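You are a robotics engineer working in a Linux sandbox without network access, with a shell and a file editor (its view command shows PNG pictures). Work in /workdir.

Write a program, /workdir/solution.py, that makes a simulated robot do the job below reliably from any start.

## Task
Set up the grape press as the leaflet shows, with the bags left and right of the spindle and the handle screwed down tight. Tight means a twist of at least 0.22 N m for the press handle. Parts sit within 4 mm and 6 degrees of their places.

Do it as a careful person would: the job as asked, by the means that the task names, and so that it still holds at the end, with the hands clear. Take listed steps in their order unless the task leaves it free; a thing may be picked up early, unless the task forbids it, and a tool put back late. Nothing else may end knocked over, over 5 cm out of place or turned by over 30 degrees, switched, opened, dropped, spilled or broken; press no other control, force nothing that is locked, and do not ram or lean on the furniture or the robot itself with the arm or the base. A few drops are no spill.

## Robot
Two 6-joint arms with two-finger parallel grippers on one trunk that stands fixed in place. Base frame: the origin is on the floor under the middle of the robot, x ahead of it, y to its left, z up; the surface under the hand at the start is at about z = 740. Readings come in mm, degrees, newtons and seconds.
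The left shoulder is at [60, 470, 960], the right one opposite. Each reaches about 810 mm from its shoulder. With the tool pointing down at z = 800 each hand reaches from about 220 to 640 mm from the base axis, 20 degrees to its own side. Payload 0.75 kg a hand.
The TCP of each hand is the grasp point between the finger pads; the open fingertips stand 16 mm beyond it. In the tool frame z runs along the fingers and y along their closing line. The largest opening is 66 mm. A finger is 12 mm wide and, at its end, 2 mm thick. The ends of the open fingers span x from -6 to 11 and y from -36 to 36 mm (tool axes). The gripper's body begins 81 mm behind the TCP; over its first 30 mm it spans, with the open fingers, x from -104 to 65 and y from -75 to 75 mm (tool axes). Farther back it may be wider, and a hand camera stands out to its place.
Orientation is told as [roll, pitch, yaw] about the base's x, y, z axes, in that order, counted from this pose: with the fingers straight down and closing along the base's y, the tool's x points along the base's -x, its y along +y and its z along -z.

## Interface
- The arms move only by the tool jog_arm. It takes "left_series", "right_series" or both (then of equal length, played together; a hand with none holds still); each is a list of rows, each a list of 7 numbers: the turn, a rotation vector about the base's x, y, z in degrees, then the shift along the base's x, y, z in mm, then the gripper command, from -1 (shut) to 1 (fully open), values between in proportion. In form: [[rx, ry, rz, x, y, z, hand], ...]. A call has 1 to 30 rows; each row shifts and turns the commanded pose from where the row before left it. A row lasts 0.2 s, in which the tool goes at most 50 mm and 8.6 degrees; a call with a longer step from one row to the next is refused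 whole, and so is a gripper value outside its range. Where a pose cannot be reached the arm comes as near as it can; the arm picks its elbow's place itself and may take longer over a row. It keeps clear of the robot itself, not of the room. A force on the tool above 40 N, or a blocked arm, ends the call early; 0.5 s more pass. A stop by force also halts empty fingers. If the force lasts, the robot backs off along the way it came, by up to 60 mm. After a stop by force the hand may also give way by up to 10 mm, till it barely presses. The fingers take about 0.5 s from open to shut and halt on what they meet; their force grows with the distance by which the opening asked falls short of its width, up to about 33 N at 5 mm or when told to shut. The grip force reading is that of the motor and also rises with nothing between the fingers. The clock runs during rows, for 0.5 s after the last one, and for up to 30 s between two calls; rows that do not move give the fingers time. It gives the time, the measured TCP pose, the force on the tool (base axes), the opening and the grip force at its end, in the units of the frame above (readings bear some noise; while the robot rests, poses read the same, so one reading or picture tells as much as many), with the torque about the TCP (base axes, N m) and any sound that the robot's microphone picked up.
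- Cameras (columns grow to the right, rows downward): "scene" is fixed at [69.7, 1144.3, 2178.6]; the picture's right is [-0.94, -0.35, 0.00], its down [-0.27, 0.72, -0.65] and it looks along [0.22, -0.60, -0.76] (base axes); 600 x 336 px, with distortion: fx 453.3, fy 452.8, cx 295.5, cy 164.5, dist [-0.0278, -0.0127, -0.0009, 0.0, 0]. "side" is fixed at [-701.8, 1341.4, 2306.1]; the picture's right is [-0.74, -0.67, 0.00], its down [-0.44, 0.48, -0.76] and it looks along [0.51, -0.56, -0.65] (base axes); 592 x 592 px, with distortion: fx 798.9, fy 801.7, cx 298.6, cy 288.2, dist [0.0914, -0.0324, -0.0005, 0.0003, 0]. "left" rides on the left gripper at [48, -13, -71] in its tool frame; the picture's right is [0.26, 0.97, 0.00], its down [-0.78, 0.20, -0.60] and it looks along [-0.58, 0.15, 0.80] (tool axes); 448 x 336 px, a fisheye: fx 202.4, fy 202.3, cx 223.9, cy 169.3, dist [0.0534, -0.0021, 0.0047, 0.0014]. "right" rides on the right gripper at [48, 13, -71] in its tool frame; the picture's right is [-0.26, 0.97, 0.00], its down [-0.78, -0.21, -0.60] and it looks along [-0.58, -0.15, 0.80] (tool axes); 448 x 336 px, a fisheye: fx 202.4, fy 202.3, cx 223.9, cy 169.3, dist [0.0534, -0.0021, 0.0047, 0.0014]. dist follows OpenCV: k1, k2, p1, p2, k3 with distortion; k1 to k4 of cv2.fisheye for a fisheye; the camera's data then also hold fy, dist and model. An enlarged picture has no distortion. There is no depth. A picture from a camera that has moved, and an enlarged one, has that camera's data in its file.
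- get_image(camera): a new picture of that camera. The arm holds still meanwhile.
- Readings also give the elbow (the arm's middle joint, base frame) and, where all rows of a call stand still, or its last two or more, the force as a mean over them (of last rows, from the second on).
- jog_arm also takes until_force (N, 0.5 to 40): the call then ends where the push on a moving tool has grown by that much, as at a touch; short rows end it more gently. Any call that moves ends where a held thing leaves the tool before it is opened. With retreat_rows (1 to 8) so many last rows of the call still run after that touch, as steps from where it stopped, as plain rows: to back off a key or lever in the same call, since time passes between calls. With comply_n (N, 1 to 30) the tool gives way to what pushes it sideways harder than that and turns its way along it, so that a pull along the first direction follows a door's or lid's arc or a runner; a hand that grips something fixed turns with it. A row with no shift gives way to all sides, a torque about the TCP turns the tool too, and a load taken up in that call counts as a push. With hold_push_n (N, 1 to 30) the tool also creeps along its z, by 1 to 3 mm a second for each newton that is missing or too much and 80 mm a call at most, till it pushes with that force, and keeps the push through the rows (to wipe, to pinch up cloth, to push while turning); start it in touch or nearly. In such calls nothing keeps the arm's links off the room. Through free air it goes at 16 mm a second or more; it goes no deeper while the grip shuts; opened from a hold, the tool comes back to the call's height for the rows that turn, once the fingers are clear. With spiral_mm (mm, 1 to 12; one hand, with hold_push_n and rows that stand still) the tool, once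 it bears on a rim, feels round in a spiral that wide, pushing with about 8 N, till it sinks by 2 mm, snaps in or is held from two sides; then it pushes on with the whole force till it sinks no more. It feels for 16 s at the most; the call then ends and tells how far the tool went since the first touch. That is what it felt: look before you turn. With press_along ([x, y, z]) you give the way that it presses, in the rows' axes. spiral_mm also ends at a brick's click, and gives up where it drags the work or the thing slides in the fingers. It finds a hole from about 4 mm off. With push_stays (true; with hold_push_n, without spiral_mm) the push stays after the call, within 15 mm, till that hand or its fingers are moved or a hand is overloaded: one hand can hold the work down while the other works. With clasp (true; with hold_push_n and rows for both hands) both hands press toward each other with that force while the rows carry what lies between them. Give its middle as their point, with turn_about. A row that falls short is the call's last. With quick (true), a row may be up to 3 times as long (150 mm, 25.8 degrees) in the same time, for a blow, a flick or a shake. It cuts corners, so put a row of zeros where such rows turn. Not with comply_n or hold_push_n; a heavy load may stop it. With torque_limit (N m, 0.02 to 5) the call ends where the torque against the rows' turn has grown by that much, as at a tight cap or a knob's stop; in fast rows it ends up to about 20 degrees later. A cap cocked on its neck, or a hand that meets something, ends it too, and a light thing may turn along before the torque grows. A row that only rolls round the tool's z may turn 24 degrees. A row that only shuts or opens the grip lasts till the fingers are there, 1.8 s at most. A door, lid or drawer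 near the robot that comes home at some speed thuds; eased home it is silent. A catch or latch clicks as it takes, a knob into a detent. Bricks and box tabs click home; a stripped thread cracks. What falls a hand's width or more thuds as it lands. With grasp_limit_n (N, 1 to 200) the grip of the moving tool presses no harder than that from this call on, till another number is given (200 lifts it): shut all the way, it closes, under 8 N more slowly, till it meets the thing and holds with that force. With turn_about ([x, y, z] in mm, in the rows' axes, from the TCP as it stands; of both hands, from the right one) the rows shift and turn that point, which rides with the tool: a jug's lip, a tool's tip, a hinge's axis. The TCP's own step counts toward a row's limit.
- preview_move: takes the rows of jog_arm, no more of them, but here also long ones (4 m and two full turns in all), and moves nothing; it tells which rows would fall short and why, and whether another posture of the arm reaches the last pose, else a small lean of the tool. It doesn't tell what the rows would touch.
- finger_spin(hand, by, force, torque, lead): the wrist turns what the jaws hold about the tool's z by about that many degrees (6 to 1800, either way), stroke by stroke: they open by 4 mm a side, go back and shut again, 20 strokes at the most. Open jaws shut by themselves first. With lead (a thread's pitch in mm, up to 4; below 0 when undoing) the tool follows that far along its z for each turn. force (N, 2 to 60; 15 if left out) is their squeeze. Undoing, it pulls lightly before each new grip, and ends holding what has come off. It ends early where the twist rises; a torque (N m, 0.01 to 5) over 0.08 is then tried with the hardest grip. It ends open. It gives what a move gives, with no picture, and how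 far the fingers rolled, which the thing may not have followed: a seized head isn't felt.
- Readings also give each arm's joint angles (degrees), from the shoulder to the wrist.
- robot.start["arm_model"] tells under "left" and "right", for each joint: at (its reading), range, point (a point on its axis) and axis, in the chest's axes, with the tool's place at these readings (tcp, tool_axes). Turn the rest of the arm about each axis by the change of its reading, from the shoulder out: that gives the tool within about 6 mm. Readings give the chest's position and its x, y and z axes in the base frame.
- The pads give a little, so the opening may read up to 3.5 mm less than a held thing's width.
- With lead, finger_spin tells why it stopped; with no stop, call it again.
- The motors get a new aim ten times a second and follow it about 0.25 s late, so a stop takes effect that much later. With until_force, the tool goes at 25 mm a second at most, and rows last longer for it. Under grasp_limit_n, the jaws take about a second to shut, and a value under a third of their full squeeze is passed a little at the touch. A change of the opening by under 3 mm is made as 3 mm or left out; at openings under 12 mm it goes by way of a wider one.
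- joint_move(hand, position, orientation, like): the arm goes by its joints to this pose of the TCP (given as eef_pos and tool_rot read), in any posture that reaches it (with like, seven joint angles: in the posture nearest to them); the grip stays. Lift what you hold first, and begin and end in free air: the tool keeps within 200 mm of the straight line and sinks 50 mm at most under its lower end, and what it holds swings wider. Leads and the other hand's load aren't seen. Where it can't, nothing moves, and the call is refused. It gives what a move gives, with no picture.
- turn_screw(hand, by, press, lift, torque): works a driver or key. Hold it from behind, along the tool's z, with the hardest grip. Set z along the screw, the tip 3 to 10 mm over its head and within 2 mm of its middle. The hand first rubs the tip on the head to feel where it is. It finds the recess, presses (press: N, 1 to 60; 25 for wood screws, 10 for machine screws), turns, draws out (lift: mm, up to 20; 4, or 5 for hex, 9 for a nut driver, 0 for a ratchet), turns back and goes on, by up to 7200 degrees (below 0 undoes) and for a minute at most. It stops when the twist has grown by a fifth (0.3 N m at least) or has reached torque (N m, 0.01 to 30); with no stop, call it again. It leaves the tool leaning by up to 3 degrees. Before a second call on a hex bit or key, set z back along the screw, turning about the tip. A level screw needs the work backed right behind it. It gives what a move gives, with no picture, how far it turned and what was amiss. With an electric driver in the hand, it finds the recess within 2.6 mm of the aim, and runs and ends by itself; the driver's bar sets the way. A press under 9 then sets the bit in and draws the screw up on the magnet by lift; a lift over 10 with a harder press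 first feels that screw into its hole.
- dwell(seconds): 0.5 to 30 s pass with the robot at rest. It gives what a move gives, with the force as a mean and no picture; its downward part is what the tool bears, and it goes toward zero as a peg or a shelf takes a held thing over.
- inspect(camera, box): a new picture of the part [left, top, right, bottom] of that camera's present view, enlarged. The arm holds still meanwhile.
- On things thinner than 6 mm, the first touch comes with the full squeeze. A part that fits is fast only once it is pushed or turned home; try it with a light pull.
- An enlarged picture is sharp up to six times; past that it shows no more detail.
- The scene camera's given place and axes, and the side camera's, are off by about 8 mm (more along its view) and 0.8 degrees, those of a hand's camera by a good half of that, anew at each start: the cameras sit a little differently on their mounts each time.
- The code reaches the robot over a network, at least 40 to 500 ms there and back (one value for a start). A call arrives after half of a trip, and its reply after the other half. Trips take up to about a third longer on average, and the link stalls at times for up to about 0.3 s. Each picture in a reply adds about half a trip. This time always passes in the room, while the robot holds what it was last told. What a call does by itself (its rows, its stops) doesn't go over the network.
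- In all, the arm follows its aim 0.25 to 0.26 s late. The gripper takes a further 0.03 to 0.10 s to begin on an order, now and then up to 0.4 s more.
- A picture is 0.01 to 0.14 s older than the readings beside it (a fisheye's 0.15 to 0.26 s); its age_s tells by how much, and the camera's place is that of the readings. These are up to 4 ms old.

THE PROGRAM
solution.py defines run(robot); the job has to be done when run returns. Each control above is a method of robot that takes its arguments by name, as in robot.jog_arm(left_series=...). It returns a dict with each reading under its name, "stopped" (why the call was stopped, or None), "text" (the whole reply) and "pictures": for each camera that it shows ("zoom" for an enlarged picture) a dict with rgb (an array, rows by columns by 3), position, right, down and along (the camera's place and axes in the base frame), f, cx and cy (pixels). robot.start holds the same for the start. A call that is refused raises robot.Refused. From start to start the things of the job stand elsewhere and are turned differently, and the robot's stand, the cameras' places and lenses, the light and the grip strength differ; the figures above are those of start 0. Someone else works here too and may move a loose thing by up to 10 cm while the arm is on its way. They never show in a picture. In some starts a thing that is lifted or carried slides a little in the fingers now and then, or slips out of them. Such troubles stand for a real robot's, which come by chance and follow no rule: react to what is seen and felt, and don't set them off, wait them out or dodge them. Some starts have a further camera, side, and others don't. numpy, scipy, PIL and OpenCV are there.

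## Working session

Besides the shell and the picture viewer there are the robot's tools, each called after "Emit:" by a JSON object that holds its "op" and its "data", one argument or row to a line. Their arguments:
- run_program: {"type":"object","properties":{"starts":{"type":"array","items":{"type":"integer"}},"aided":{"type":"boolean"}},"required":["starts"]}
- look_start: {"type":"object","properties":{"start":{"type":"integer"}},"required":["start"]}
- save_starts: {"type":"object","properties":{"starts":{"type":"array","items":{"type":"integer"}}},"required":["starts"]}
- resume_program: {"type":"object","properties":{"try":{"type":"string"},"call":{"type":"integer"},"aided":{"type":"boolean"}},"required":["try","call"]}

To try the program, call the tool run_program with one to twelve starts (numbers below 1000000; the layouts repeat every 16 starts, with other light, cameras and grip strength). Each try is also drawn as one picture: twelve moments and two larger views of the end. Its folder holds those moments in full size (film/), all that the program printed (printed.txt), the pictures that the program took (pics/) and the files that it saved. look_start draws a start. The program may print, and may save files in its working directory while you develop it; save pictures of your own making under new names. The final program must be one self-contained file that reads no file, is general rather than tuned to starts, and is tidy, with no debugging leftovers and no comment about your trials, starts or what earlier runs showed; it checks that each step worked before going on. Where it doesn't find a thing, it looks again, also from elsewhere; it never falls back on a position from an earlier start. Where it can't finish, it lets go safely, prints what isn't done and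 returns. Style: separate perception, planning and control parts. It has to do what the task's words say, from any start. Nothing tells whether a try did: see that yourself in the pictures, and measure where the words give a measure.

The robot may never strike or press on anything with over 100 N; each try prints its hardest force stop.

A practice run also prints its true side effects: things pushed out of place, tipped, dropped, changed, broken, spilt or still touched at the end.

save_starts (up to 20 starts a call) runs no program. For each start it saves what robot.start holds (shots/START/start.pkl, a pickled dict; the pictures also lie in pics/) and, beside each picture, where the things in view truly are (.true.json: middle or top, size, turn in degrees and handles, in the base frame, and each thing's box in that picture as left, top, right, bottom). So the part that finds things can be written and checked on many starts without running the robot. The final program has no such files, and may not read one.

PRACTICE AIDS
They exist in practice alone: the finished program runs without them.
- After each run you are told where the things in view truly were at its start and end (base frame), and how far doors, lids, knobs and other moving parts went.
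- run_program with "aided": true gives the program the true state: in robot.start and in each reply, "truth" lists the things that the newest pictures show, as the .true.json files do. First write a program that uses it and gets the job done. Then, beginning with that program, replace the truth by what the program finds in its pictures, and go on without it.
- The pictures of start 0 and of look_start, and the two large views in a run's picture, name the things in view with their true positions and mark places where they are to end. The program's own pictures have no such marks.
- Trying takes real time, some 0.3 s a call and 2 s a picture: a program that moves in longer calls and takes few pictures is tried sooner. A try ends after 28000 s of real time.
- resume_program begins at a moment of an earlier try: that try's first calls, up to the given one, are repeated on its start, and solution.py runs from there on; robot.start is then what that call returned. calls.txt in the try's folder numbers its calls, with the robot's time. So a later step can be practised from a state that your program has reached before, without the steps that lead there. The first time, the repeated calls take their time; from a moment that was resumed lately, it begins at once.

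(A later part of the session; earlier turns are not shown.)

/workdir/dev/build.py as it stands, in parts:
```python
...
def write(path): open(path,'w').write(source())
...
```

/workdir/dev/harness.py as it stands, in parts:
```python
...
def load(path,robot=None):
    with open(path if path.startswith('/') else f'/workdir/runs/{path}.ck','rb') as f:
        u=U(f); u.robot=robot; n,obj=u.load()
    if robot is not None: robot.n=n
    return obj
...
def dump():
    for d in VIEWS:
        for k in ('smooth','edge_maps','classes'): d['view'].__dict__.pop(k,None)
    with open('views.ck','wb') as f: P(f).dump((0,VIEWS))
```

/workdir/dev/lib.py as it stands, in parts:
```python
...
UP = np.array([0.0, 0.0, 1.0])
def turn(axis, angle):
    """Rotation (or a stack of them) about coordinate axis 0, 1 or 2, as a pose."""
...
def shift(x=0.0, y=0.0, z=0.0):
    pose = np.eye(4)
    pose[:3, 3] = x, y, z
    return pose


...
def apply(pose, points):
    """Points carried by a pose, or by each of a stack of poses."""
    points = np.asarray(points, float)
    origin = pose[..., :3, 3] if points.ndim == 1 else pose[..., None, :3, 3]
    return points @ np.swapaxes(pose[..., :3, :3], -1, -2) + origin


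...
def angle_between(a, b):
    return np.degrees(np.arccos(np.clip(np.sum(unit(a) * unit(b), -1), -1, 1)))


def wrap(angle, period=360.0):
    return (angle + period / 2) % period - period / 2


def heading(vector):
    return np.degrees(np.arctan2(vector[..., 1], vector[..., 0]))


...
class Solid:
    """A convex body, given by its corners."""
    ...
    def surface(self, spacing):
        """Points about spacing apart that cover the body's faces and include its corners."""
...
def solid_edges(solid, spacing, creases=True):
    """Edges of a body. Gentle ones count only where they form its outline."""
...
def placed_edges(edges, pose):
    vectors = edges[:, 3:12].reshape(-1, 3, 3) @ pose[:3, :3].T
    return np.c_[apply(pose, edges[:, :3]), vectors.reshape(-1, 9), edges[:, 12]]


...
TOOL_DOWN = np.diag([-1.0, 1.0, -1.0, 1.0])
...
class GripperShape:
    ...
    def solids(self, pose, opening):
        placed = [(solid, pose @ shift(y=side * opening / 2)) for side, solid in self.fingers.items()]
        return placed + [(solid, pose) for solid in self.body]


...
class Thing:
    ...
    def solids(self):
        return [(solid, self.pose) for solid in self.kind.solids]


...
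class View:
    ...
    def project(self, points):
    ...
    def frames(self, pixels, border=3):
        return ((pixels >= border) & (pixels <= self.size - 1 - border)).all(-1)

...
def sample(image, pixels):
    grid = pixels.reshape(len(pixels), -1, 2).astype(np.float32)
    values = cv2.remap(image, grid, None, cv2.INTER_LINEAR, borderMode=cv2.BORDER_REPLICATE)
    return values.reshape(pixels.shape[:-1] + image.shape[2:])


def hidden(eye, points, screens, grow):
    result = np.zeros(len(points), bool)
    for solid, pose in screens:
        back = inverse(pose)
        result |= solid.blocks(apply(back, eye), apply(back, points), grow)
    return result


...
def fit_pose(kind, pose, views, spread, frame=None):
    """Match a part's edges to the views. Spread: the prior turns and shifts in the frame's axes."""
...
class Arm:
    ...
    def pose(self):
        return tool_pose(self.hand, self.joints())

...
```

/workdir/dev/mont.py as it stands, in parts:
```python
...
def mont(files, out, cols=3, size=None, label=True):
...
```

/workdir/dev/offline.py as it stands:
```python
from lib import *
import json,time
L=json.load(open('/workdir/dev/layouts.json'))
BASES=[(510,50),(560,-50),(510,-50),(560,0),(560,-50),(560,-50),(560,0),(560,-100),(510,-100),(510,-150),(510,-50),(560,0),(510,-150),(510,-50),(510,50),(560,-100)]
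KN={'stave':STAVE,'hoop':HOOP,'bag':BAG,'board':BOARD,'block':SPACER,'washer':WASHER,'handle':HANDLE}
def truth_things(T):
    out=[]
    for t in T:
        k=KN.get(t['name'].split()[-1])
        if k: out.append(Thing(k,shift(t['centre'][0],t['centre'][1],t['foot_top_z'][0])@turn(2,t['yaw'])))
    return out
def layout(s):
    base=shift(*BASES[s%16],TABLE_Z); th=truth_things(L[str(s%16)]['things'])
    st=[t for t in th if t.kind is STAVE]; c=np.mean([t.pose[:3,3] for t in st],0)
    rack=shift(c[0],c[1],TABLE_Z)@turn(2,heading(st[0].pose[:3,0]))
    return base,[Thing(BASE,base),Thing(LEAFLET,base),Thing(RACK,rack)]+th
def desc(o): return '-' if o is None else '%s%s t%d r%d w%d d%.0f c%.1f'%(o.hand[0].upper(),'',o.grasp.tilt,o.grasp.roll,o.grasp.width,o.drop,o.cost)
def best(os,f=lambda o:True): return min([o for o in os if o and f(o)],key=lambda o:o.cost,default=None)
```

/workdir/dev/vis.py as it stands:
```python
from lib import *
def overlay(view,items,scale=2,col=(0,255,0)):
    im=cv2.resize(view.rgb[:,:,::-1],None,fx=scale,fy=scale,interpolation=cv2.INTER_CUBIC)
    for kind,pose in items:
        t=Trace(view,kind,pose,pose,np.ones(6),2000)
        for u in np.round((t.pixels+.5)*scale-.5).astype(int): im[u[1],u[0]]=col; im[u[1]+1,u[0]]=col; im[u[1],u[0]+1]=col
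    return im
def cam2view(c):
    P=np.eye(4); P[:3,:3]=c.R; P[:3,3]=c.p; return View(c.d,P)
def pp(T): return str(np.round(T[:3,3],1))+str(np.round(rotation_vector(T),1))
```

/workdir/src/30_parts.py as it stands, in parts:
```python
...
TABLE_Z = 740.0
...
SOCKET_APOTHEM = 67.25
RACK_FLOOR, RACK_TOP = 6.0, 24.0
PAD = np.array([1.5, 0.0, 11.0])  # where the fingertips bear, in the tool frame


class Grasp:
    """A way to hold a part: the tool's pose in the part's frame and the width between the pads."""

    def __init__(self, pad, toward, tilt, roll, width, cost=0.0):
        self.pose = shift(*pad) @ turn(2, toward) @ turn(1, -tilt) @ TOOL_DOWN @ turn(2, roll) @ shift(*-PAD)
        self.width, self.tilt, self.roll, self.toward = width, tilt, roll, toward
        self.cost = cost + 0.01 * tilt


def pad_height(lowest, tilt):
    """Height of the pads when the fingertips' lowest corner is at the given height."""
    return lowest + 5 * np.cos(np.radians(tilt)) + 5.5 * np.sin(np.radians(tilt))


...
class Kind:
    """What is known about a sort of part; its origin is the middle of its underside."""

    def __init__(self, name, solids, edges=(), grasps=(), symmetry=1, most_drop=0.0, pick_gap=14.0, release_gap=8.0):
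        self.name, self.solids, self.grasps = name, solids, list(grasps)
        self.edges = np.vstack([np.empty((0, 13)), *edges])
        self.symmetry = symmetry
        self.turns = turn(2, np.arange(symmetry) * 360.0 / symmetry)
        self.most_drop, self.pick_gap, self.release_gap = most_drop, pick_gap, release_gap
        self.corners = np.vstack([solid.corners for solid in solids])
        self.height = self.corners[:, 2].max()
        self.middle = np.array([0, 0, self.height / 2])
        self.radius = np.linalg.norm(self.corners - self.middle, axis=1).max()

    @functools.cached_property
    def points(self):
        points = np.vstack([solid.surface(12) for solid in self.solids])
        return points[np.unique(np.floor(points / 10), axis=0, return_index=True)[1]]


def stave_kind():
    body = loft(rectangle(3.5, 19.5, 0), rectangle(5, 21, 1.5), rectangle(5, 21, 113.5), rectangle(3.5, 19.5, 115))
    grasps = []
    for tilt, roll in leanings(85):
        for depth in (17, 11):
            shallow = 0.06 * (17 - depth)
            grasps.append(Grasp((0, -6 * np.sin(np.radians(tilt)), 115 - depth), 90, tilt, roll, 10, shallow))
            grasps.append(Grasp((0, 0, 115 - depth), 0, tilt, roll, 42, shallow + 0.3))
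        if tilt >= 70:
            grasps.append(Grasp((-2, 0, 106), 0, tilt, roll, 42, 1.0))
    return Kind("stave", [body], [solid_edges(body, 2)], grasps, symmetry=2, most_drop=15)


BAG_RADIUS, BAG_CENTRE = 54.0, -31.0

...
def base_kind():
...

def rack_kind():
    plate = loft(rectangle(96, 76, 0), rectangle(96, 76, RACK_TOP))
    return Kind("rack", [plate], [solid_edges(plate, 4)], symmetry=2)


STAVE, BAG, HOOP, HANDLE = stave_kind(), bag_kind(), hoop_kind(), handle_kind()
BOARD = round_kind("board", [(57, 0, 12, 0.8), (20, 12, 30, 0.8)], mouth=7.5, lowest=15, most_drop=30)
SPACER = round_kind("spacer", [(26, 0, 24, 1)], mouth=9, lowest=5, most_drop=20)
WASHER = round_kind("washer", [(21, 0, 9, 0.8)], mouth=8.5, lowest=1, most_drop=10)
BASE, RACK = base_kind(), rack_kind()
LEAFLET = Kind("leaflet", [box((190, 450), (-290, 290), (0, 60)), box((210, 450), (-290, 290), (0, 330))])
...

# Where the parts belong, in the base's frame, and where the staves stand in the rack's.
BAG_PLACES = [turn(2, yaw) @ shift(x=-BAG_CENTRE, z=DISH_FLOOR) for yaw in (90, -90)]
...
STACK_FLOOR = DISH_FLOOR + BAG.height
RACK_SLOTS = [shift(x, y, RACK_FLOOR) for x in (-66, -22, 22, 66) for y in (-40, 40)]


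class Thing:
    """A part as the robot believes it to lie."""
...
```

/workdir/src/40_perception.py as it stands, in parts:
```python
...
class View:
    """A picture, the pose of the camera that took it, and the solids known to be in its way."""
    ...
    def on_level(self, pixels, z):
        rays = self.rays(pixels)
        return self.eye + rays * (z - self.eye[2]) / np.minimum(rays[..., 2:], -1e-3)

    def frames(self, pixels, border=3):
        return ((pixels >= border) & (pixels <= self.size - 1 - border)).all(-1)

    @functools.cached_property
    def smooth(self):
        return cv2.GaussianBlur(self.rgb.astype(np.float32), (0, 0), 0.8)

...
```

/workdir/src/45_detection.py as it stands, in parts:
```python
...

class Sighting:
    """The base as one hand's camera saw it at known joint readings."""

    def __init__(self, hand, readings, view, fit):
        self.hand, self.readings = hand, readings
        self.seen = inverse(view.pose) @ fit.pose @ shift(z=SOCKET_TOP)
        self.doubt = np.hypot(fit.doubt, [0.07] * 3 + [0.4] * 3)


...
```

Emit:
{"op": "run_program", "data": {
  "starts": [0,1,3,7,9,12],
  "aided": true
}}

```text
start 0: the program ran to its end; ended at 263 s after 138 calls; force stops 0; side effects: none; picture: runs/011_start0/film.png
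truly, at the start (base frame, mm): oak stave middle [365.0, 394.0, 803.0], turned -98.0 degrees; oak stave middle [359.0, 350.0, 803.0], turned -98.0 degrees; oak stave middle [353.0, 307.0, 803.0], turned -98.0 degrees; oak stave middle [346.0, 263.0, 803.0], turned -98.0 degrees; oak stave middle [444.0, 383.0, 803.0], turned -98.0 degrees; oak stave middle [438.0, 339.0, 803.0], turned -98.0 degrees; oak stave middle [432.0, 295.0, 803.0], turned -98.0 degrees; oak stave middle [426.0, 252.0, 803.0], turned -98.0 degrees; iron hoop middle [693.0, -330.0, 751.0], turned 89.0 degrees; grape bag middle [441.0, -168.0, 775.0], turned -67.0 degrees; grape bag middle [603.0, -175.0, 775.0], turned 83.0 degrees; pressing board middle [421.0, -392.0, 755.0], turned -180.0 degrees; spacer block middle [649.0, 244.0, 752.0], turned 40.0 degrees; spacer block middle [545.0, 233.0, 752.0], turned -142.0 degrees; thrust washer middle [612.0, 401.0, 744.0], turned -2.0 degrees; press handle middle [329.0, -53.0, 753.0], turned -107.0 degrees
truly, at the end (base frame, mm): oak stave middle [365.0, 394.0, 803.0], turned -98.0 degrees; oak stave middle [359.0, 350.0, 803.0], turned -98.0 degrees; oak stave middle [353.0, 307.0, 803.0], turned -98.0 degrees; oak stave middle [346.0, 263.0, 803.0], turned -98.0 degrees; oak stave middle [444.0, 383.0, 803.0], turned -98.0 degrees; oak stave middle [438.0, 339.0, 803.0], turned -98.0 degrees; oak stave middle [432.0, 295.0, 803.0], turned -98.0 degrees; oak stave middle [426.0, 252.0, 803.0], turned -98.0 degrees; iron hoop middle [693.0, -330.0, 751.0], turned 89.0 degrees; grape bag middle [441.0, -168.0, 775.0], turned -67.0 degrees; grape bag middle [603.0, -175.0, 775.0], turned 83.0 degrees; pressing board middle [421.0, -392.0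, 755.0], turned -180.0 degrees; spacer block middle [649.0, 244.0, 752.0], turned 40.0 degrees; spacer block middle [545.0, 233.0, 752.0], turned -142.0 degrees; thrust washer middle [612.0, 401.0, 744.0], turned -2.0 degrees; press handle middle [329.0, -53.0, 753.0], turned -107.0 degrees
[510.   43.4 740. ] -0.7 26
checkpoint cal call 138 time 263.1

start 1: the program ran to its end; ended at 238 s after 138 calls; force stops 0; side effects: none; picture: runs/011_start1/film.png
truly, at the start (base frame, mm): oak stave middle [392.0, 286.0, 803.0], turned -92.0 degrees; oak stave middle [390.0, 242.0, 803.0], turned -92.0 degrees; oak stave middle [389.0, 198.0, 803.0], turned -92.0 degrees; oak stave middle [387.0, 154.0, 803.0], turned -92.0 degrees; oak stave middle [471.0, 283.0, 803.0], turned -92.0 degrees; oak stave middle [470.0, 239.0, 803.0], turned -92.0 degrees; oak stave middle [469.0, 195.0, 803.0], turned -92.0 degrees; oak stave middle [467.0, 151.0, 803.0], turned -92.0 degrees; iron hoop middle [725.0, -402.0, 751.0], turned 172.0 degrees; grape bag middle [354.0, -190.0, 775.0], turned -178.0 degrees; grape bag middle [598.0, -249.0, 775.0], turned 102.0 degrees; pressing board middle [514.0, -387.0, 755.0], turned 119.0 degrees; spacer block middle [637.0, 177.0, 752.0], turned 138.0 degrees; spacer block middle [600.0, 324.0, 752.0], turned -142.0 degrees; thrust washer middle [403.0, 398.0, 744.0], turned 90.0 degrees; press handle middle [368.0, 7.0, 753.0], turned -105.0 degrees
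truly, at the end (base frame, mm): oak stave middle [392.0, 286.0, 803.0], turned -92.0 degrees; oak stave middle [390.0, 242.0, 803.0], turned -92.0 degrees; oak stave middle [389.0, 198.0, 803.0], turned -92.0 degrees; oak stave middle [387.0, 154.0, 803.0], turned -92.0 degrees; oak stave middle [471.0, 283.0, 803.0], turned -92.0 degrees; oak stave middle [470.0, 239.0, 803.0], turned -92.0 degrees; oak stave middle [469.0, 195.0, 803.0], turned -92.0 degrees; oak stave middle [467.0, 151.0, 803.0], turned -92.0 degrees; iron hoop middle [725.0, -402.0, 751.0], turned 172.0 degrees; grape bag middle [354.0, -190.0, 775.0], turned -178.0 degrees; grape bag middle [598.0, -249.0, 775.0], turned 102.0 degrees; pressing board middle [514.0, -387.0, 755.0], turned 119.0 degrees; spacer block middle [637.0, 177.0, 752.0], turned 138.0 degrees; spacer block middle [600.0, 324.0, 752.0], turned -142.0 degrees; thrust washer middle [403.0, 398.0, 744.0], turned 90.0 degrees; press handle middle [368.0, 7.0, 753.0], turned -105.0 degrees
[559.  -49.9 740. ] 0.3 26
checkpoint cal call 138 time 237.6

start 3: the program ran to its end; ended at 230 s after 137 calls; force stops 0; side effects: none; picture: runs/011_start3/film.png
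truly, at the start (base frame, mm): oak stave middle [449.0, 324.0, 803.0], turned -110.0 degrees; oak stave middle [434.0, 283.0, 803.0], turned -110.0 degrees; oak stave middle [419.0, 242.0, 803.0], turned -110.0 degrees; oak stave middle [404.0, 200.0, 803.0], turned -110.0 degrees; oak stave middle [524.0, 297.0, 803.0], turned -110.0 degrees; oak stave middle [509.0, 256.0, 803.0], turned -110.0 degrees; oak stave middle [495.0, 215.0, 803.0], turned -110.0 degrees; oak stave middle [480.0, 173.0, 803.0], turned -110.0 degrees; iron hoop middle [613.0, -365.0, 751.0], turned 67.0 degrees; grape bag middle [407.0, -260.0, 775.0], turned 139.0 degrees; grape bag middle [617.0, -200.0, 775.0], turned -102.0 degrees; pressing board middle [419.0, -460.0, 755.0], turned 103.0 degrees; spacer block middle [636.0, 239.0, 752.0], turned -120.0 degrees; spacer block middle [426.0, 465.0, 752.0], turned -48.0 degrees; thrust washer middle [645.0, 379.0, 744.0], turned 27.0 degrees; press handle middle [375.0, -54.0, 753.0], turned 84.0 degrees
truly, at the end (base frame, mm): oak stave middle [449.0, 324.0, 803.0], turned -110.0 degrees; oak stave middle [434.0, 283.0, 803.0], turned -110.0 degrees; oak stave middle [419.0, 242.0, 803.0], turned -110.0 degrees; oak stave middle [404.0, 200.0, 803.0], turned -110.0 degrees; oak stave middle [524.0, 297.0, 803.0], turned -110.0 degrees; oak stave middle [509.0, 256.0, 803.0], turned -110.0 degrees; oak stave middle [495.0, 215.0, 803.0], turned -110.0 degrees; oak stave middle [480.0, 173.0, 803.0], turned -110.0 degrees; iron hoop middle [613.0, -365.0, 751.0], turned 67.0 degrees; grape bag middle [407.0, -260.0, 775.0], turned 139.0 degrees; grape bag middle [617.0, -200.0, 775.0], turned -102.0 degrees; pressing board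 middle [419.0, -460.0, 755.0], turned 103.0 degrees; spacer block middle [636.0, 239.0, 752.0], turned -120.0 degrees; spacer block middle [426.0, 465.0, 752.0], turned -48.0 degrees; thrust washer middle [645.0, 379.0, 744.0], turned 27.0 degrees; press handle middle [375.0, -54.0, 753.0], turned 84.0 degrees
[557.3   2.2 740. ] 0.2 26
checkpoint cal call 137 time 230.4

start 7: the program ran to its end; ended at 280 s after 139 calls; force stops 0; side effects: none; picture: runs/011_start7/film.png
truly, at the start (base frame, mm): oak stave middle [421.0, 269.0, 803.0], turned -88.0 degrees; oak stave middle [423.0, 225.0, 803.0], turned -88.0 degrees; oak stave middle [424.0, 181.0, 803.0], turned -88.0 degrees; oak stave middle [425.0, 137.0, 803.0], turned -88.0 degrees; oak stave middle [501.0, 272.0, 803.0], turned -88.0 degrees; oak stave middle [503.0, 228.0, 803.0], turned -88.0 degrees; oak stave middle [504.0, 184.0, 803.0], turned -88.0 degrees; oak stave middle [505.0, 140.0, 803.0], turned -88.0 degrees; iron hoop middle [682.0, -533.0, 751.0], turned 8.0 degrees; grape bag middle [494.0, -293.0, 775.0], turned -168.0 degrees; grape bag middle [654.0, -280.0, 775.0], turned -63.0 degrees; pressing board middle [464.0, -514.0, 755.0], turned -111.0 degrees; spacer block middle [599.0, 67.0, 752.0], turned 81.0 degrees; spacer block middle [625.0, 176.0, 752.0], turned 4.0 degrees; thrust washer middle [371.0, 65.0, 744.0], turned 22.0 degrees; press handle middle [384.0, -218.0, 753.0], turned -79.0 degrees
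truly, at the end (base frame, mm): oak stave middle [421.0, 269.0, 803.0], turned -88.0 degrees; oak stave middle [423.0, 225.0, 803.0], turned -88.0 degrees; oak stave middle [424.0, 181.0, 803.0], turned -88.0 degrees; oak stave middle [425.0, 137.0, 803.0], turned -88.0 degrees; oak stave middle [501.0, 272.0, 803.0], turned -88.0 degrees; oak stave middle [503.0, 228.0, 803.0], turned -88.0 degrees; oak stave middle [504.0, 184.0, 803.0], turned -88.0 degrees; oak stave middle [505.0, 140.0, 803.0], turned -88.0 degrees; iron hoop middle [682.0, -533.0, 751.0], turned 8.0 degrees; grape bag middle [494.0, -293.0, 775.0], turned -168.0 degrees; grape bag middle [654.0, -280.0, 775.0], turned -63.0 degrees; pressing board middle [464.0, -514.0, 755.0], turned -111.0 degrees; spacer block middle [599.0, 67.0, 752.0], turned 81.0 degrees; spacer block middle [625.0, 176.0, 752.0], turned 4.0 degrees; thrust washer middle [371.0, 65.0, 744.0], turned 22.0 degrees; press handle middle [384.0, -218.0, 753.0], turned -79.0 degrees
[567.5 -95.3 740. ] 0.1 26
checkpoint cal call 139 time 279.6

start 9: the program ran to its end; ended at 250 s after 140 calls; force stops 0; side effects: none; picture: runs/011_start9/film.png
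truly, at the start (base frame, mm): oak stave middle [338.0, 201.0, 803.0], turned -91.0 degrees; oak stave middle [337.0, 157.0, 803.0], turned -91.0 degrees; oak stave middle [335.0, 113.0, 803.0], turned -91.0 degrees; oak stave middle [334.0, 69.0, 803.0], turned -91.0 degrees; oak stave middle [418.0, 199.0, 803.0], turned -91.0 degrees; oak stave middle [417.0, 155.0, 803.0], turned -91.0 degrees; oak stave middle [415.0, 111.0, 803.0], turned -91.0 degrees; oak stave middle [414.0, 67.0, 803.0], turned -91.0 degrees; iron hoop middle [612.0, -571.0, 751.0], turned -156.0 degrees; grape bag middle [433.0, -377.0, 775.0], turned 127.0 degrees; grape bag middle [545.0, -377.0, 775.0], turned -16.0 degrees; pressing board middle [406.0, -519.0, 755.0], turned -78.0 degrees; spacer block middle [625.0, 249.0, 752.0], turned 61.0 degrees; spacer block middle [400.0, 281.0, 752.0], turned -90.0 degrees; thrust washer middle [559.0, 107.0, 744.0], turned -54.0 degrees; press handle middle [311.0, -102.0, 753.0], turned 99.0 degrees
truly, at the end (base frame, mm): oak stave middle [338.0, 201.0, 803.0], turned -91.0 degrees; oak stave middle [337.0, 157.0, 803.0], turned -91.0 degrees; oak stave middle [335.0, 113.0, 803.0], turned -91.0 degrees; oak stave middle [334.0, 69.0, 803.0], turned -91.0 degrees; oak stave middle [418.0, 199.0, 803.0], turned -91.0 degrees; oak stave middle [417.0, 155.0, 803.0], turned -91.0 degrees; oak stave middle [415.0, 111.0, 803.0], turned -91.0 degrees; oak stave middle [414.0, 67.0, 803.0], turned -91.0 degrees; iron hoop middle [612.0, -571.0, 751.0], turned -156.0 degrees; grape bag middle [433.0, -377.0, 775.0], turned 127.0 degrees; grape bag middle [545.0, -377.0, 775.0], turned -16.0 degrees; pressing board middle [406.0, -519.0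, 755.0], turned -78.0 degrees; spacer block middle [625.0, 249.0, 752.0], turned 61.0 degrees; spacer block middle [400.0, 281.0, 752.0], turned -90.0 degrees; thrust washer middle [559.0, 107.0, 744.0], turned -54.0 degrees; press handle middle [311.0, -102.0, 753.0], turned 99.0 degrees
[ 507.4 -153.1  740. ] -0.2 26
checkpoint cal call 140 time 250.4

start 12: the program ran to its end; ended at 255 s after 142 calls; force stops 0; side effects: none; picture: runs/011_start12/film.png
truly, at the start (base frame, mm): oak stave middle [353.0, 163.0, 803.0], turned -93.0 degrees; oak stave middle [350.0, 119.0, 803.0], turned -93.0 degrees; oak stave middle [348.0, 75.0, 803.0], turned -93.0 degrees; oak stave middle [345.0, 31.0, 803.0], turned -93.0 degrees; oak stave middle [432.0, 159.0, 803.0], turned -93.0 degrees; oak stave middle [430.0, 115.0, 803.0], turned -93.0 degrees; oak stave middle [428.0, 71.0, 803.0], turned -93.0 degrees; oak stave middle [425.0, 27.0, 803.0], turned -93.0 degrees; iron hoop middle [574.0, -584.0, 751.0], turned -22.0 degrees; grape bag middle [443.0, -300.0, 775.0], turned -85.0 degrees; grape bag middle [528.0, -400.0, 775.0], turned 79.0 degrees; pressing board middle [370.0, -534.0, 755.0], turned -161.0 degrees; spacer block middle [642.0, 243.0, 752.0], turned 17.0 degrees; spacer block middle [560.0, 205.0, 752.0], turned 50.0 degrees; thrust washer middle [592.0, 92.0, 744.0], turned -56.0 degrees; press handle middle [320.0, -175.0, 753.0], turned 83.0 degrees
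truly, at the end (base frame, mm): oak stave middle [353.0, 163.0, 803.0], turned -93.0 degrees; oak stave middle [350.0, 119.0, 803.0], turned -93.0 degrees; oak stave middle [348.0, 75.0, 803.0], turned -93.0 degrees; oak stave middle [345.0, 31.0, 803.0], turned -93.0 degrees; oak stave middle [432.0, 159.0, 803.0], turned -93.0 degrees; oak stave middle [430.0, 115.0, 803.0], turned -93.0 degrees; oak stave middle [428.0, 71.0, 803.0], turned -93.0 degrees; oak stave middle [425.0, 27.0, 803.0], turned -93.0 degrees; iron hoop middle [574.0, -584.0, 751.0], turned -22.0 degrees; grape bag middle [443.0, -300.0, 775.0], turned -85.0 degrees; grape bag middle [528.0, -400.0, 775.0], turned 79.0 degrees; pressing board middle [370.0, -534.0, 755.0], turned -161.0 degrees; spacer block middle [642.0, 243.0, 752.0], turned 17.0 degrees; spacer block middle [560.0, 205.0, 752.0], turned 50.0 degrees; thrust washer middle [592.0, 92.0, 744.0], turned -56.0 degrees; press handle middle [320.0, -175.0, 753.0], turned 83.0 degrees
[ 512.8 -150.8  740. ] -0.0 26
checkpoint cal call 142 time 255.2
```

```bash
cd /workdir; cat > /tmp/a.py <<'E'
import sys; sys.path.insert(0,'/workdir/dev')
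from vis import *; import harness as H; from mont import mont
ims=[]
for s in (0,1,3,7,9,12):
    c=H.load(f'011_start{s}/cal')
    v=c.survey_views; print(len(v))
    ims+= [v[i].rgb[:,:,::-1] for i in ((2,7) if s in (0,3,9) else (1,8))]
mont(ims,'view/a.png',3)
E
python3 /tmp/a.py
```

```text
10
10
10
10
10
10
```

View /workdir/view/a.png

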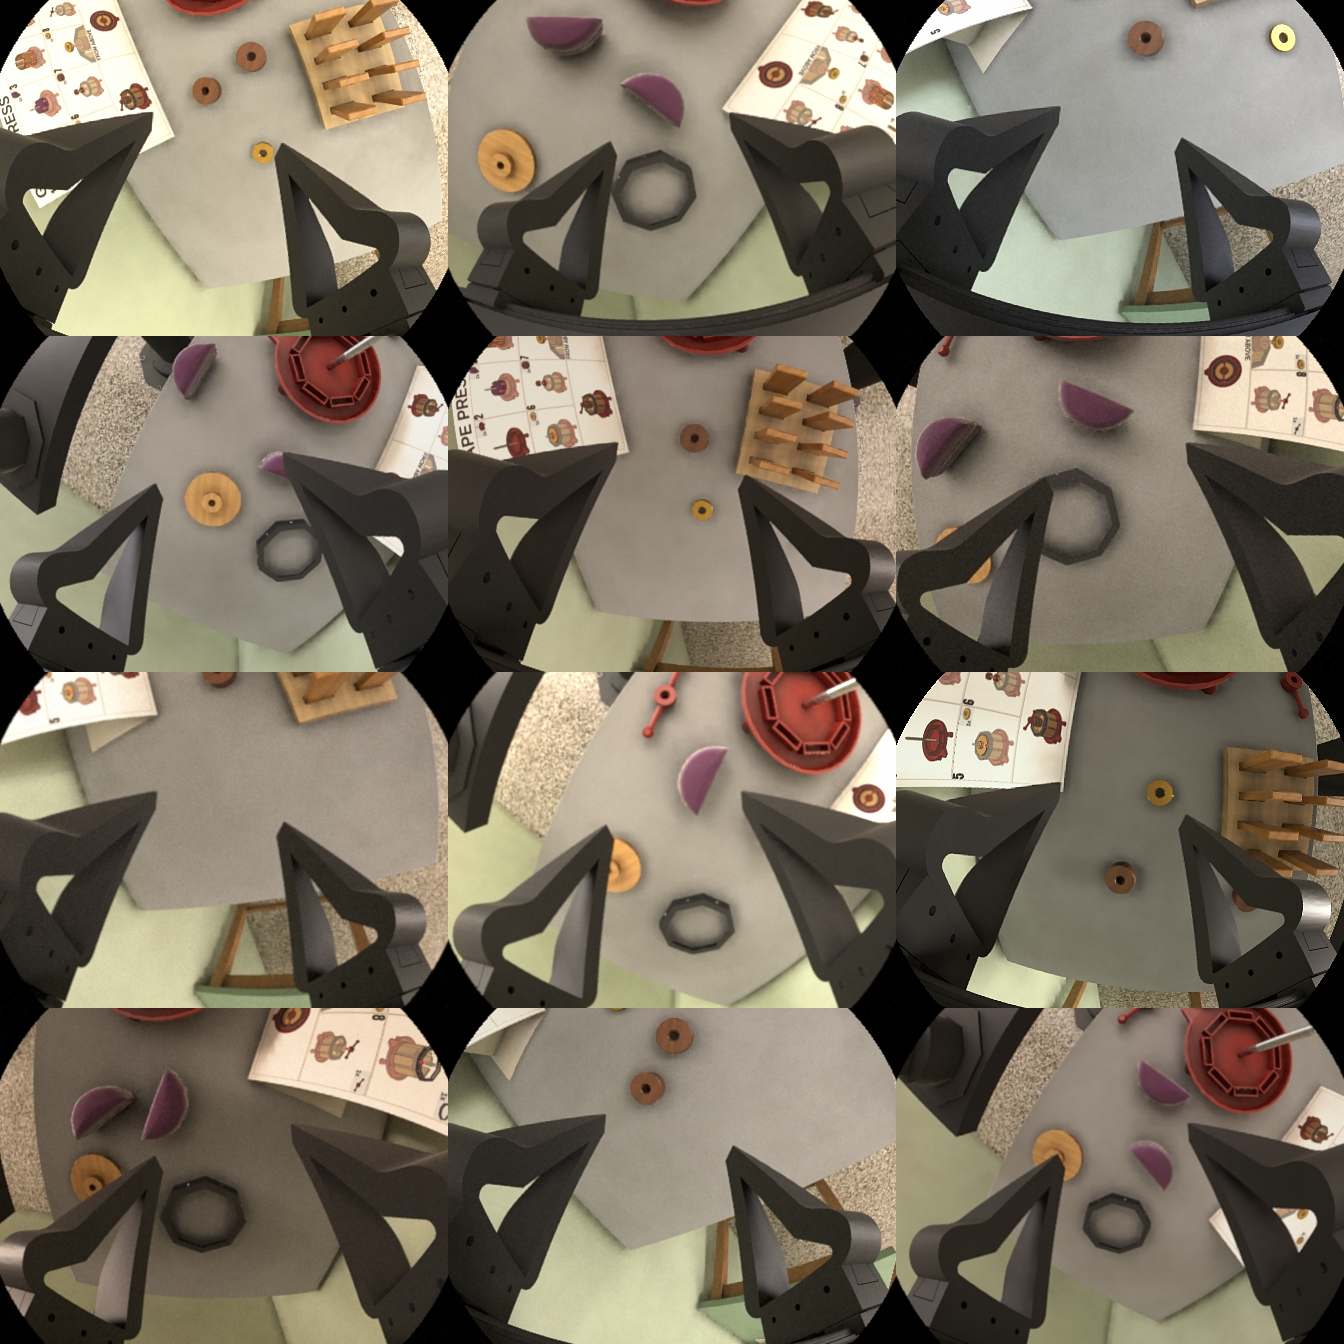

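```bash
cd /workdir; cat > /tmp/a.py <<'E'
import sys; sys.path.insert(0,'/workdir/dev')
from vis import *; import harness as H; from mont import mont
from offline import *
R={}
for s in (0,1,3,7,9,12):
    c=H.load(f'011_start{s}/cal')
    base,th=layout(s); th=th[2:]
    # refine
    for t in th:
        f=fit_pose(t.kind,t.pose,c.survey_views,[.01,.01,2,5,5,.01]); 
        if s in (0,7): print(s,t.kind.name,np.round(f.pose[:3,3]-t.pose[:3,3],1),round(wrap(heading(f.pose[:3,0])-heading(t.pose[:3,0])),1),round(f.share,2),f.count)
        t.pose=f.pose
    for v in c.survey_views:
        x,y=np.mgrid[-230:190:12,-600:600:12]; P=apply(c.base,np.c_[x.ravel(),y.ravel(),0*x.ravel()])
        P=P[v.frames(v.project(P))]; P=P[~hidden(v.eye,P,v.screens,2)]
        col=sample(v.smooth,v.project(P)); tab=np.median(col,0)
        def feat(c_): 
            l=np.log((c_+4)/(tab+4)); return np.c_[l[:,0]-l[:,1],l[:,2]-l[:,1],l[:,1]]
        R.setdefault('table',[]).append(feat(col))
        for t in th:
            pts=np.vstack([sd.centre+0.6*(sd.surface(8)-sd.centre) for sd in t.kind.solids]); pts=pts[np.hypot(pts[:,0],pts[:,1])>9]
            P=apply(t.pose,pts); P=P[v.frames(v.project(P))]
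            P=P[~hidden(v.eye,P,v.screens+[x for o in th if o is not t for x in o.solids()],2)]
            if len(P)>10: R.setdefault(t.kind.name,[]).append(feat(sample(v.smooth,v.project(P))))
for k,v in R.items():
    a=np.vstack(v); print(k,len(v)); 
    for i,n in enumerate('uvl'): print('   ',n,np.percentile(a[:,i],[5,25,50,75,95]).round(2),' medians',np.percentile([np.median(x[:,i]) for x in v],[0,10,90,100]).round(2))
E
python3 /tmp/a.py
```

```text
0 rack [ 6.3 -6.2  0. ] -0.5 0.5 416
0 stave [ 1.7 -4.   0. ] -1.1 0.69 475
0 stave [ 1.4 -4.1  0. ] -1.0 0.7 584
0 stave [ 0.5 -4.8  0. ] -0.4 0.75 566
0 stave [ 1.2 -4.3  0. ] -0.5 0.72 391
0 stave [ 3.6 -6.5  0. ] -0.7 0.63 564
0 stave [ 1.7 -7.1  0. ] -1.3 0.63 591
0 stave [ 1.1 -5.6  0. ] -1.1 0.64 699
0 stave [ 0.5 -6.2  0. ] -0.7 0.68 790
0 hoop [-6.3 -8.8 -0. ] -0.6 0.72 1200
0 bag [-2.1 -9.2 -0. ] -0.6 0.45 366
0 bag [ 0.8 -9.1  0. ] -1.3 0.48 300
0 board [-8.  -5.8  0. ] 0.0 0.76 1177
0 spacer [ 1.8 -9.8  0. ] 0.1 0.67 683
0 spacer [ 1.1 -7.9  0. ] -0.1 0.65 1171
0 washer [ 3.2 -8.4  0. ] -0.0 0.74 1162
0 handle [-2.5 -4.4  0. ] -0.8 0.83 848
7 rack [1.8 4.7 0. ] -0.2 0.59 632
7 stave [ 7.1  5.4 -0. ] 1.3 0.65 607
7 stave [ 6.1  5.1 -0. ] 0.3 0.74 598
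7 stave [6.6 5.6 0. ] 0.2 0.73 805
7 stave [7.5 5.5 0. ] 1.5 0.66 692
7 stave [ 7.2  3.3 -0. ] -0.8 0.63 657
7 stave [ 6.3  3.7 -0. ] 0.6 0.7 672
7 stave [ 6.6  4.6 -0. ] -0.2 0.67 804
7 stave [ 7.2  4.6 -0. ] 1.7 0.71 969
7 hoop [9.7 4.3 0. ] -0.0 0.67 1130
7 bag [ 4.4  7.4 -0. ] 0.1 0.53 291
7 bag [ 4.8  2.3 -0. ] 1.6 0.42 298
7 board [8.7 3.8 0. ] -0.1 0.74 864
7 spacer [ 6.6  3.6 -0. ] -0.2 0.79 1277
7 spacer [ 6.6  4.6 -0. ] -0.1 0.85 1211
7 washer [ 6.6  4.3 -0. ] -0.0 0.83 1058
7 handle [ 7.5  3.6 -0. ] 0.6 0.77 996
table 60
    u [-0.07 -0.02 -0.01  0.06  0.75]  medians [-0.06 -0.04  0.    0.01]
    v [-0.38 -0.01  0.01  0.03  0.1 ]  medians [-0.    0.    0.04  0.09]
    l [-1.35 -0.27  0.    0.08  0.2 ]  medians [-0. -0.  0.  0.]
rack 31
    u [0.12 0.13 0.15 0.16 0.18]  medians [0.12 0.13 0.18 0.19]
    v [-0.32 -0.29 -0.25 -0.22 -0.18]  medians [-0.33 -0.31 -0.21 -0.2 ]
    l [-0.35 -0.22 -0.14 -0.07  0.01]  medians [-0.3  -0.24 -0.03  0.04]
stave 195
    u [0.22 0.27 0.3  0.34 0.39]  medians [0.22 0.25 0.39 0.45]
    v [-0.69 -0.57 -0.5  -0.43 -0.32]  medians [-0.88 -0.68 -0.4  -0.31]
    l [-0.95 -0.72 -0.55 -0.38 -0.  ]  medians [-1.12 -0.86 -0.28  0.07]
spacer 60
    u [0.22 0.27 0.29 0.32 0.35]  medians [-0.05  0.24  0.33  0.55]
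    v [-0.31 -0.26 -0.23 -0.2  -0.14]  medians [-0.3  -0.27 -0.16  0.16]
    l [-1.26 -0.63 -0.53 -0.43 -0.32]  medians [-3.72 -0.64 -0.38 -0.24]
washer 23
    u [-0.02  0.14  0.18  0.2   0.23]  medians [-0.11  0.03  0.22  0.23]
    v [-0.81 -0.74 -0.69 -0.63 -0.29]  medians [-0.8  -0.76 -0.51  0.13]
    l [-0.41 -0.11  0.04  0.2   0.42]  medians [-3.36 -0.19  0.39  0.41]
hoop 35
    u [-0.03 -0.01 -0.    0.01  0.03]  medians [-0.17 -0.03  0.01  0.02]
    v [-0.03 -0.01  0.01  0.02  0.05]  medians [-0.03 -0.    0.03  0.17]
    l [-1.27 -0.96 -0.83 -0.76 -0.63]  medians [-3.75 -1.03 -0.77 -0.71]
bag 61
    u [-0.07  0.23  0.36  0.4   0.43]  medians [-0.14  0.04  0.41  0.43]
    v [0.06 0.2  0.3  0.33 0.37]  medians [-0.02  0.19  0.34  0.37]
    l [-3.24 -0.85 -0.71 -0.59 -0.27]  medians [-3.71 -1.08 -0.48 -0.26]
board 25
    u [0.21 0.22 0.23 0.25 0.29]  medians [0.21 0.22 0.26 0.27]
    v [-0.48 -0.41 -0.38 -0.36 -0.31]  medians [-0.42 -0.42 -0.35 -0.3 ]
    l [-0.43 -0.08  0.02  0.06  0.11]  medians [-0.06 -0.03  0.07  0.07]
handle 22
    u [0.41 0.56 0.66 0.78 0.88]  medians [0.5  0.52 0.81 0.82]
    v [-0.11 -0.07 -0.05 -0.02  0.03]  medians [-0.1  -0.08 -0.    0.03]
    l [-1.21 -0.88 -0.72 -0.52 -0.26]  medians [-1.08 -1.   -0.52 -0.39]
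```

```bash
cd /workdir; python3 - <<'E'
import re
def sub(f,a,b,n=1):
    s=open(f).read(); assert a in s,(f,a); open(f,'w').write(s.replace(a,b) if n==0 else s.replace(a,b,n))
P='src/30_parts.py'
sub(P,'''class Grasp:
    """A way to hold a part: the tool's pose in the part's frame and the width between the pads."""

    def __init__(self, pad, toward, tilt, roll, width, cost=0.0):
        self.pose = shift(*pad) @ turn(2, toward) @ turn(1, -tilt) @ TOOL_DOWN @ turn(2, roll) @ shift(*-PAD)
        self.width, self.tilt, self.roll, self.toward = width, tilt, roll, toward
        self.cost = cost + 0.01 * tilt
''','''class Grasp:
    """A way to hold a part: the tool's pose in the part's frame and the width between the pads."""

    def __init__(self, pose, width, cost=0.0):
        self.pose, self.width, self.cost = pose, width, cost


def pinch(pad, toward, tilt, roll, width, cost=0.0):
    """The grasp with the pads at a point and the fingers tilted from straight down toward an azimuth."""
    pose = shift(*pad) @ turn(2, toward) @ turn(1, -tilt) @ TOOL_DOWN @ turn(2, roll) @ shift(*-PAD)
    return Grasp(pose, width, cost + 0.01 * tilt)
''')
s=open(P).read(); head,tail=s.split('def pad_height',1); open(P,'w').write(head+'def pad_height'+tail.replace('Grasp(','pinch('))
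sub(P,'''    def __init__(self, name, solids, edges=(), grasps=(), symmetry=1, most_drop=0.0, pick_gap=14.0, release_gap=8.0):
        self.name, self.solids, self.grasps = name, solids, list(grasps)
''','''    def __init__(self, name, solids, edges=(), grasps=(), symmetry=1, most_drop=0.0, pick_gap=14.0, release_gap=8.0):
        self.name, self.solids, self.grasps = name, solids, list(grasps)
''')
sub(P,'''    return Kind("rack", [plate], [solid_edges(plate, 4)], symmetry=2)
''','''    staves = [Solid(apply(slot, STAVE.corners)) for slot in RACK_SLOTS]
    full = Kind("rack of staves", [plate, *staves], [placed_edges(STAVE.edges, slot) for slot in RACK_SLOTS], symmetry=2)
    return Kind("rack", [plate], [solid_edges(plate, 4)], symmetry=2), full
''')
sub(P,'BASE, RACK = base_kind(), rack_kind()','BASE, (RACK, FULL_RACK) = base_kind(), rack_kinds()')
sub(P,'def rack_kind()','def rack_kinds()')
sub(P,'RACK_SLOTS = [shift(x, y, RACK_FLOOR) for x in (-66, -22, 22, 66) for y in (-40, 40)]\n','')
sub(P,'RACK_FLOOR, RACK_TOP = 6.0, 24.0\n','RACK_FLOOR, RACK_TOP = 6.0, 24.0\nRACK_SLOTS = [shift(x, y, RACK_FLOOR) for x in (-66, -22, 22, 66) for y in (-40, 40)]\n')
sub(P,"in the base's frame, and where the staves stand in the rack's.","in the base's frame.")
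Q='src/40_perception.py'
sub(Q,'''        return ((pixels >= border) & (pixels <= self.size - 1 - border)).all(-1)
''','''        inside = ((pixels >= border) & (pixels <= self.size - 1 - border)).all(-1)
        return inside if self.fisheye is None else inside & (np.linalg.norm(pixels - self.centre, axis=-1) < 235)
''')
sub(Q,'''    @functools.cached_property
    def edge_maps(self):''','''    @functools.cached_property
    def clear(self):
        """Mask of the pixels whose line of sight reaches the table."""
        pixels = np.dstack(np.meshgrid(*(np.arange(1.5, size, 4) for size in self.size)))
        behind = hidden(self.eye, self.on_level(pixels, TABLE_Z).reshape(-1, 3), self.screens, 2.0)
        mask = self.frames(pixels, 0) & ~behind.reshape(pixels.shape[:2])
        return cv2.resize(mask.astype(np.float32), tuple(map(int, self.size)))

    @functools.cached_property
    def tints(self):
        """Logarithms of red over green, blue over green, and green, each against the table's."""
        pixels = np.dstack(np.meshgrid(*(np.arange(0, size, 4) for size in self.size)))
        x, y, _ = np.moveaxis(self.on_level(pixels, TABLE_Z), -1, 0)
        table = (self.clear[::4, ::4] > 0.9) & (x > 320) & (x < 700) & (np.abs(y) < 550)
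        colours = self.smooth[::4, ::4][table] if table.sum() > 50 else self.smooth.reshape(-1, 3)
        red, green, blue = np.moveaxis(np.log((self.smooth + 4) / (np.median(colours, 0) + 4)), -1, 0)
        return np.dstack([red - green, blue - green, green])

    @functools.cached_property
    def edge_maps(self):''')
D='src/45_detection.py'
sub(D,'class Sighting:','''class Look:
    """A part's tint (see View.tints), how much that varies, and two heights between which it is a prism."""

    def __init__(self, tint, spread, levels):
        self.tint, self.spread, self.levels = np.float32(tint), np.float32(spread), levels

    def likeness(self, view):
        return np.clip(2 - np.linalg.norm((view.tints - self.tint) / self.spread, axis=-1), 0, 1)


LOOKS = {FULL_RACK: Look((0.22, -0.40, -0.4), (0.14, 0.22, 1.2), (4, 20)),
         STAVE: Look((0.30, -0.50, -0.5), (0.11, 0.18, 1.2), (35, 105)),
         BAG: Look((0.34, 0.27, -0.7), (0.18, 0.16, 1.2), (10, 62)),
         HOOP: Look((0.0, 0.0, -1.1), (0.12, 0.12, 0.42), (17, 21)),
         BOARD: Look((0.24, -0.38, 0.0), (0.10, 0.13, 1.0), (3, 11)),
         SPACER: Look((0.30, -0.23, -0.5), (0.10, 0.11, 1.0), (4, 21)),
         WASHER: Look((0.17, -0.68, 0.0), (0.12, 0.20, 1.2), (3, 8)),
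         HANDLE: Look((0.68, -0.05, -0.7), (0.28, 0.15, 1.2), (16, 20))}
PLAN_CELL = 3.0


def plan_of(look, views, cells):
    """For each cell of the table, how much the column over it has this look; 0.3 where none sees it."""
    total, weight = np.full(cells.shape[:2], 0.003), np.full(cells.shape[:2], 0.01)
    for view in views:
        pixels = [view.project(cells + level * UP) for level in look.levels]
        seen = np.min([sample(view.clear, p) * view.frames(p) for p in pixels], 0) > 0.9
        likeness = look.likeness(view)
        total += seen * np.min([sample(likeness, p) for p in pixels], 0)
        weight += seen
    return (total / weight).astype(np.float32)


def footprint_template(kind, pose):
    """Weights that reward a plan for filling the part's footprint and for leaving its surround empty."""
    half = int((kind.radius + 18) / PLAN_CELL)
    mask = np.zeros((2 * half + 1,) * 2, np.uint8)
    for solid in kind.solids:
        corners = apply(pose, solid.corners)[:, 1::-1] / PLAN_CELL + half
        cv2.fillConvexPoly(mask, cv2.convexHull(np.round(16 * corners).astype(np.int32)), 1, shift=4)
    surround = cv2.dilate(mask, cv2.getStructuringElement(cv2.MORPH_ELLIPSE, (9, 9))) - mask
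    return (mask / mask.sum() - 0.7 * (surround / surround.sum())).astype(np.float32)


def spot(kind, views, low, high, count=1):
    """Up to count parts of a kind that stand on the table within a rectangle, as fits, best first."""
    x, y = np.mgrid[low[0]:high[0]:PLAN_CELL, low[1]:high[1]:PLAN_CELL]
    cells = np.dstack([x, y, np.full(x.shape, TABLE_Z)])
    plan = plan_of(LOOKS[kind], views, cells)
    turns = turn(2, np.arange(0, 360 / kind.symmetry, 15 if kind.symmetry > 8 else 7.5))
    scores = np.array([cv2.filter2D(plan, -1, footprint_template(kind, pose), borderType=cv2.BORDER_CONSTANT)
                       for pose in turns])
    found = []
    while len(found) < count and scores.max() > 0.3:
        which, i, j = np.unravel_index(scores.argmax(), scores.shape)
        fit = fit_pose(kind, shift(*cells[i, j]) @ turns[which], views, [0.01, 0.01, 6, 4, 4, 0.01])
        fit.score = scores.max()  # DEV
        scores[:, np.hypot(x - x[i, j], y - y[i, j]) < max(45, 0.9 * kind.radius)] = 0
        if fit.share > 0.3:
            found.append(fit)
    return found


class Sighting:''')
sub('dev/harness.py',"('smooth','edge_maps','classes')","('smooth','edge_maps','clear','tints')")
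sub('dev/offline.py',"""'%s%s t%d r%d w%d d%.0f c%.1f'%(o.hand[0].upper(),'',o.grasp.tilt,o.grasp.roll,o.grasp.width,o.drop,o.cost)""","""'%s t%d w%d d%.0f c%.1f'%(o.hand[0].upper(),round(angle_between(o.grasp.pose[:3,2],-UP)),o.grasp.width,o.drop,o.cost)""")
E
python3 dev/build.py
cat > /tmp/a.py <<'E'
import sys; sys.path.insert(0,'/workdir/dev')
from vis import *; import harness as H; from mont import mont
from offline import *
for s in (0,1,3,7,9,12):
    c=H.load(f'011_start{s}/cal')
    base,th=layout(s); th=th[2:]
    V=c.survey_views
    for v in V: v.screens+=Thing(BASE,c.base).solids()
    b=c.base[:2,3]; t0=time.time(); out=[]
    for kind,n in ((FULL_RACK,1),(BAG,2),(HOOP,1),(BOARD,1),(SPACER,2),(WASHER,1),(HANDLE,1)):
        for i,f in enumerate(spot(kind,V,b+[-310,-650],b+[290,650],n+1)):
            k=RACK if kind is FULL_RACK else kind
            t=min([t for t in th if t.kind is k],key=lambda t:np.linalg.norm(t.pose[:3,3]-f.pose[:3,3]))
            out.append('%s%s s%.2f f%.2f d%.0f y%.0f'%('  X ' if i==n else '',k.name,f.score,f.share,np.linalg.norm(t.pose[:3,3]-f.pose[:3,3]),wrap(heading(t.pose[:3,0])-heading(f.pose[:3,0]),360/k.symmetry)))
    print(s,round(time.time()-t0,1),' | '.join(out))
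E
python3 /tmp/a.py
```

```text
0 3.8 rack s0.73 f0.69 d6 y1 | bag s0.57 f0.48 d10 y3 | bag s0.55 f0.47 d9 y1 | hoop s0.70 f0.72 d11 y1 | board s0.89 f0.82 d10 y0 |   X board s0.37 f0.31 d649 y1 | spacer s0.74 f0.80 d10 y-5 | spacer s0.71 f0.71 d8 y-6 | washer s0.68 f0.74 d9 y-2 | handle s0.75 f0.83 d5 y1
1 3.6 rack s0.63 f0.71 d3 y-1 | bag s0.56 f0.60 d4 y-6 | bag s0.51 f0.52 d5 y2 | hoop s0.68 f0.78 d2 y-1 | board s0.90 f0.89 d2 y-1 |   X board s0.37 f0.33 d668 y-1 | spacer s0.73 f0.83 d2 y3 | spacer s0.70 f0.78 d2 y-6 | washer s0.39 f0.94 d5 y-0 | handle s0.78 f0.75 d2 y-0
3 3.7 rack s0.65 f0.79 d3 y-0 | bag s0.50 f0.56 d9 y6 | bag s0.49 f0.46 d4 y4 | hoop s0.65 f0.72 d3 y-0 | board s0.89 f0.93 d2 y-2 |   X board s0.35 f0.31 d671 y-1 | spacer s0.70 f0.92 d3 y-2 | spacer s0.69 f0.80 d3 y-1 | washer s0.67 f0.84 d3 y-2 | handle s0.77 f0.86 d4 y0
7 3.8 rack s0.61 f0.72 d9 y0 | bag s0.59 f0.51 d9 y-0 | bag s0.54 f0.42 d7 y-5 | hoop s0.67 f0.66 d11 y0 | board s0.91 f0.74 d10 y-6 |   X board s0.34 f0.31 d762 y-5 | spacer s0.75 f0.81 d8 y6 | spacer s0.72 f0.86 d8 y4 | washer s0.58 f0.83 d8 y7 | handle s0.71 f0.77 d8 y-1
9 4.0 rack s0.59 f0.65 d5 y1 | bag s0.58 f0.64 d5 y-0 | bag s0.57 f0.49 d7 y4 | hoop s0.65 f0.73 d7 y1 | board s0.89 f0.80 d7 y-2 |   X board s0.40 f0.33 d595 y-3 | spacer s0.73 f0.74 d4 y3 | spacer s0.64 f0.61 d3 y0 | washer s0.74 f0.83 d5 y6 | handle s0.71 f0.69 d3 y0
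12 4.0 rack s0.61 f0.83 d3 y0 | bag s0.58 f0.47 d6 y7 | bag s0.56 f0.54 d10 y-1 | hoop s0.65 f0.72 d1 y0 | board s0.88 f0.91 d2 y5 |   X board s0.34 f0.34 d572 y5 | spacer s0.74 f0.82 d4 y6 | spacer s0.71 f0.85 d5 y2 |   X spacer s0.31 f0.44 d553 y5 | washer s0.71 f0.87 d3 y4 | handle s0.77 f0.94 d2 y0
```

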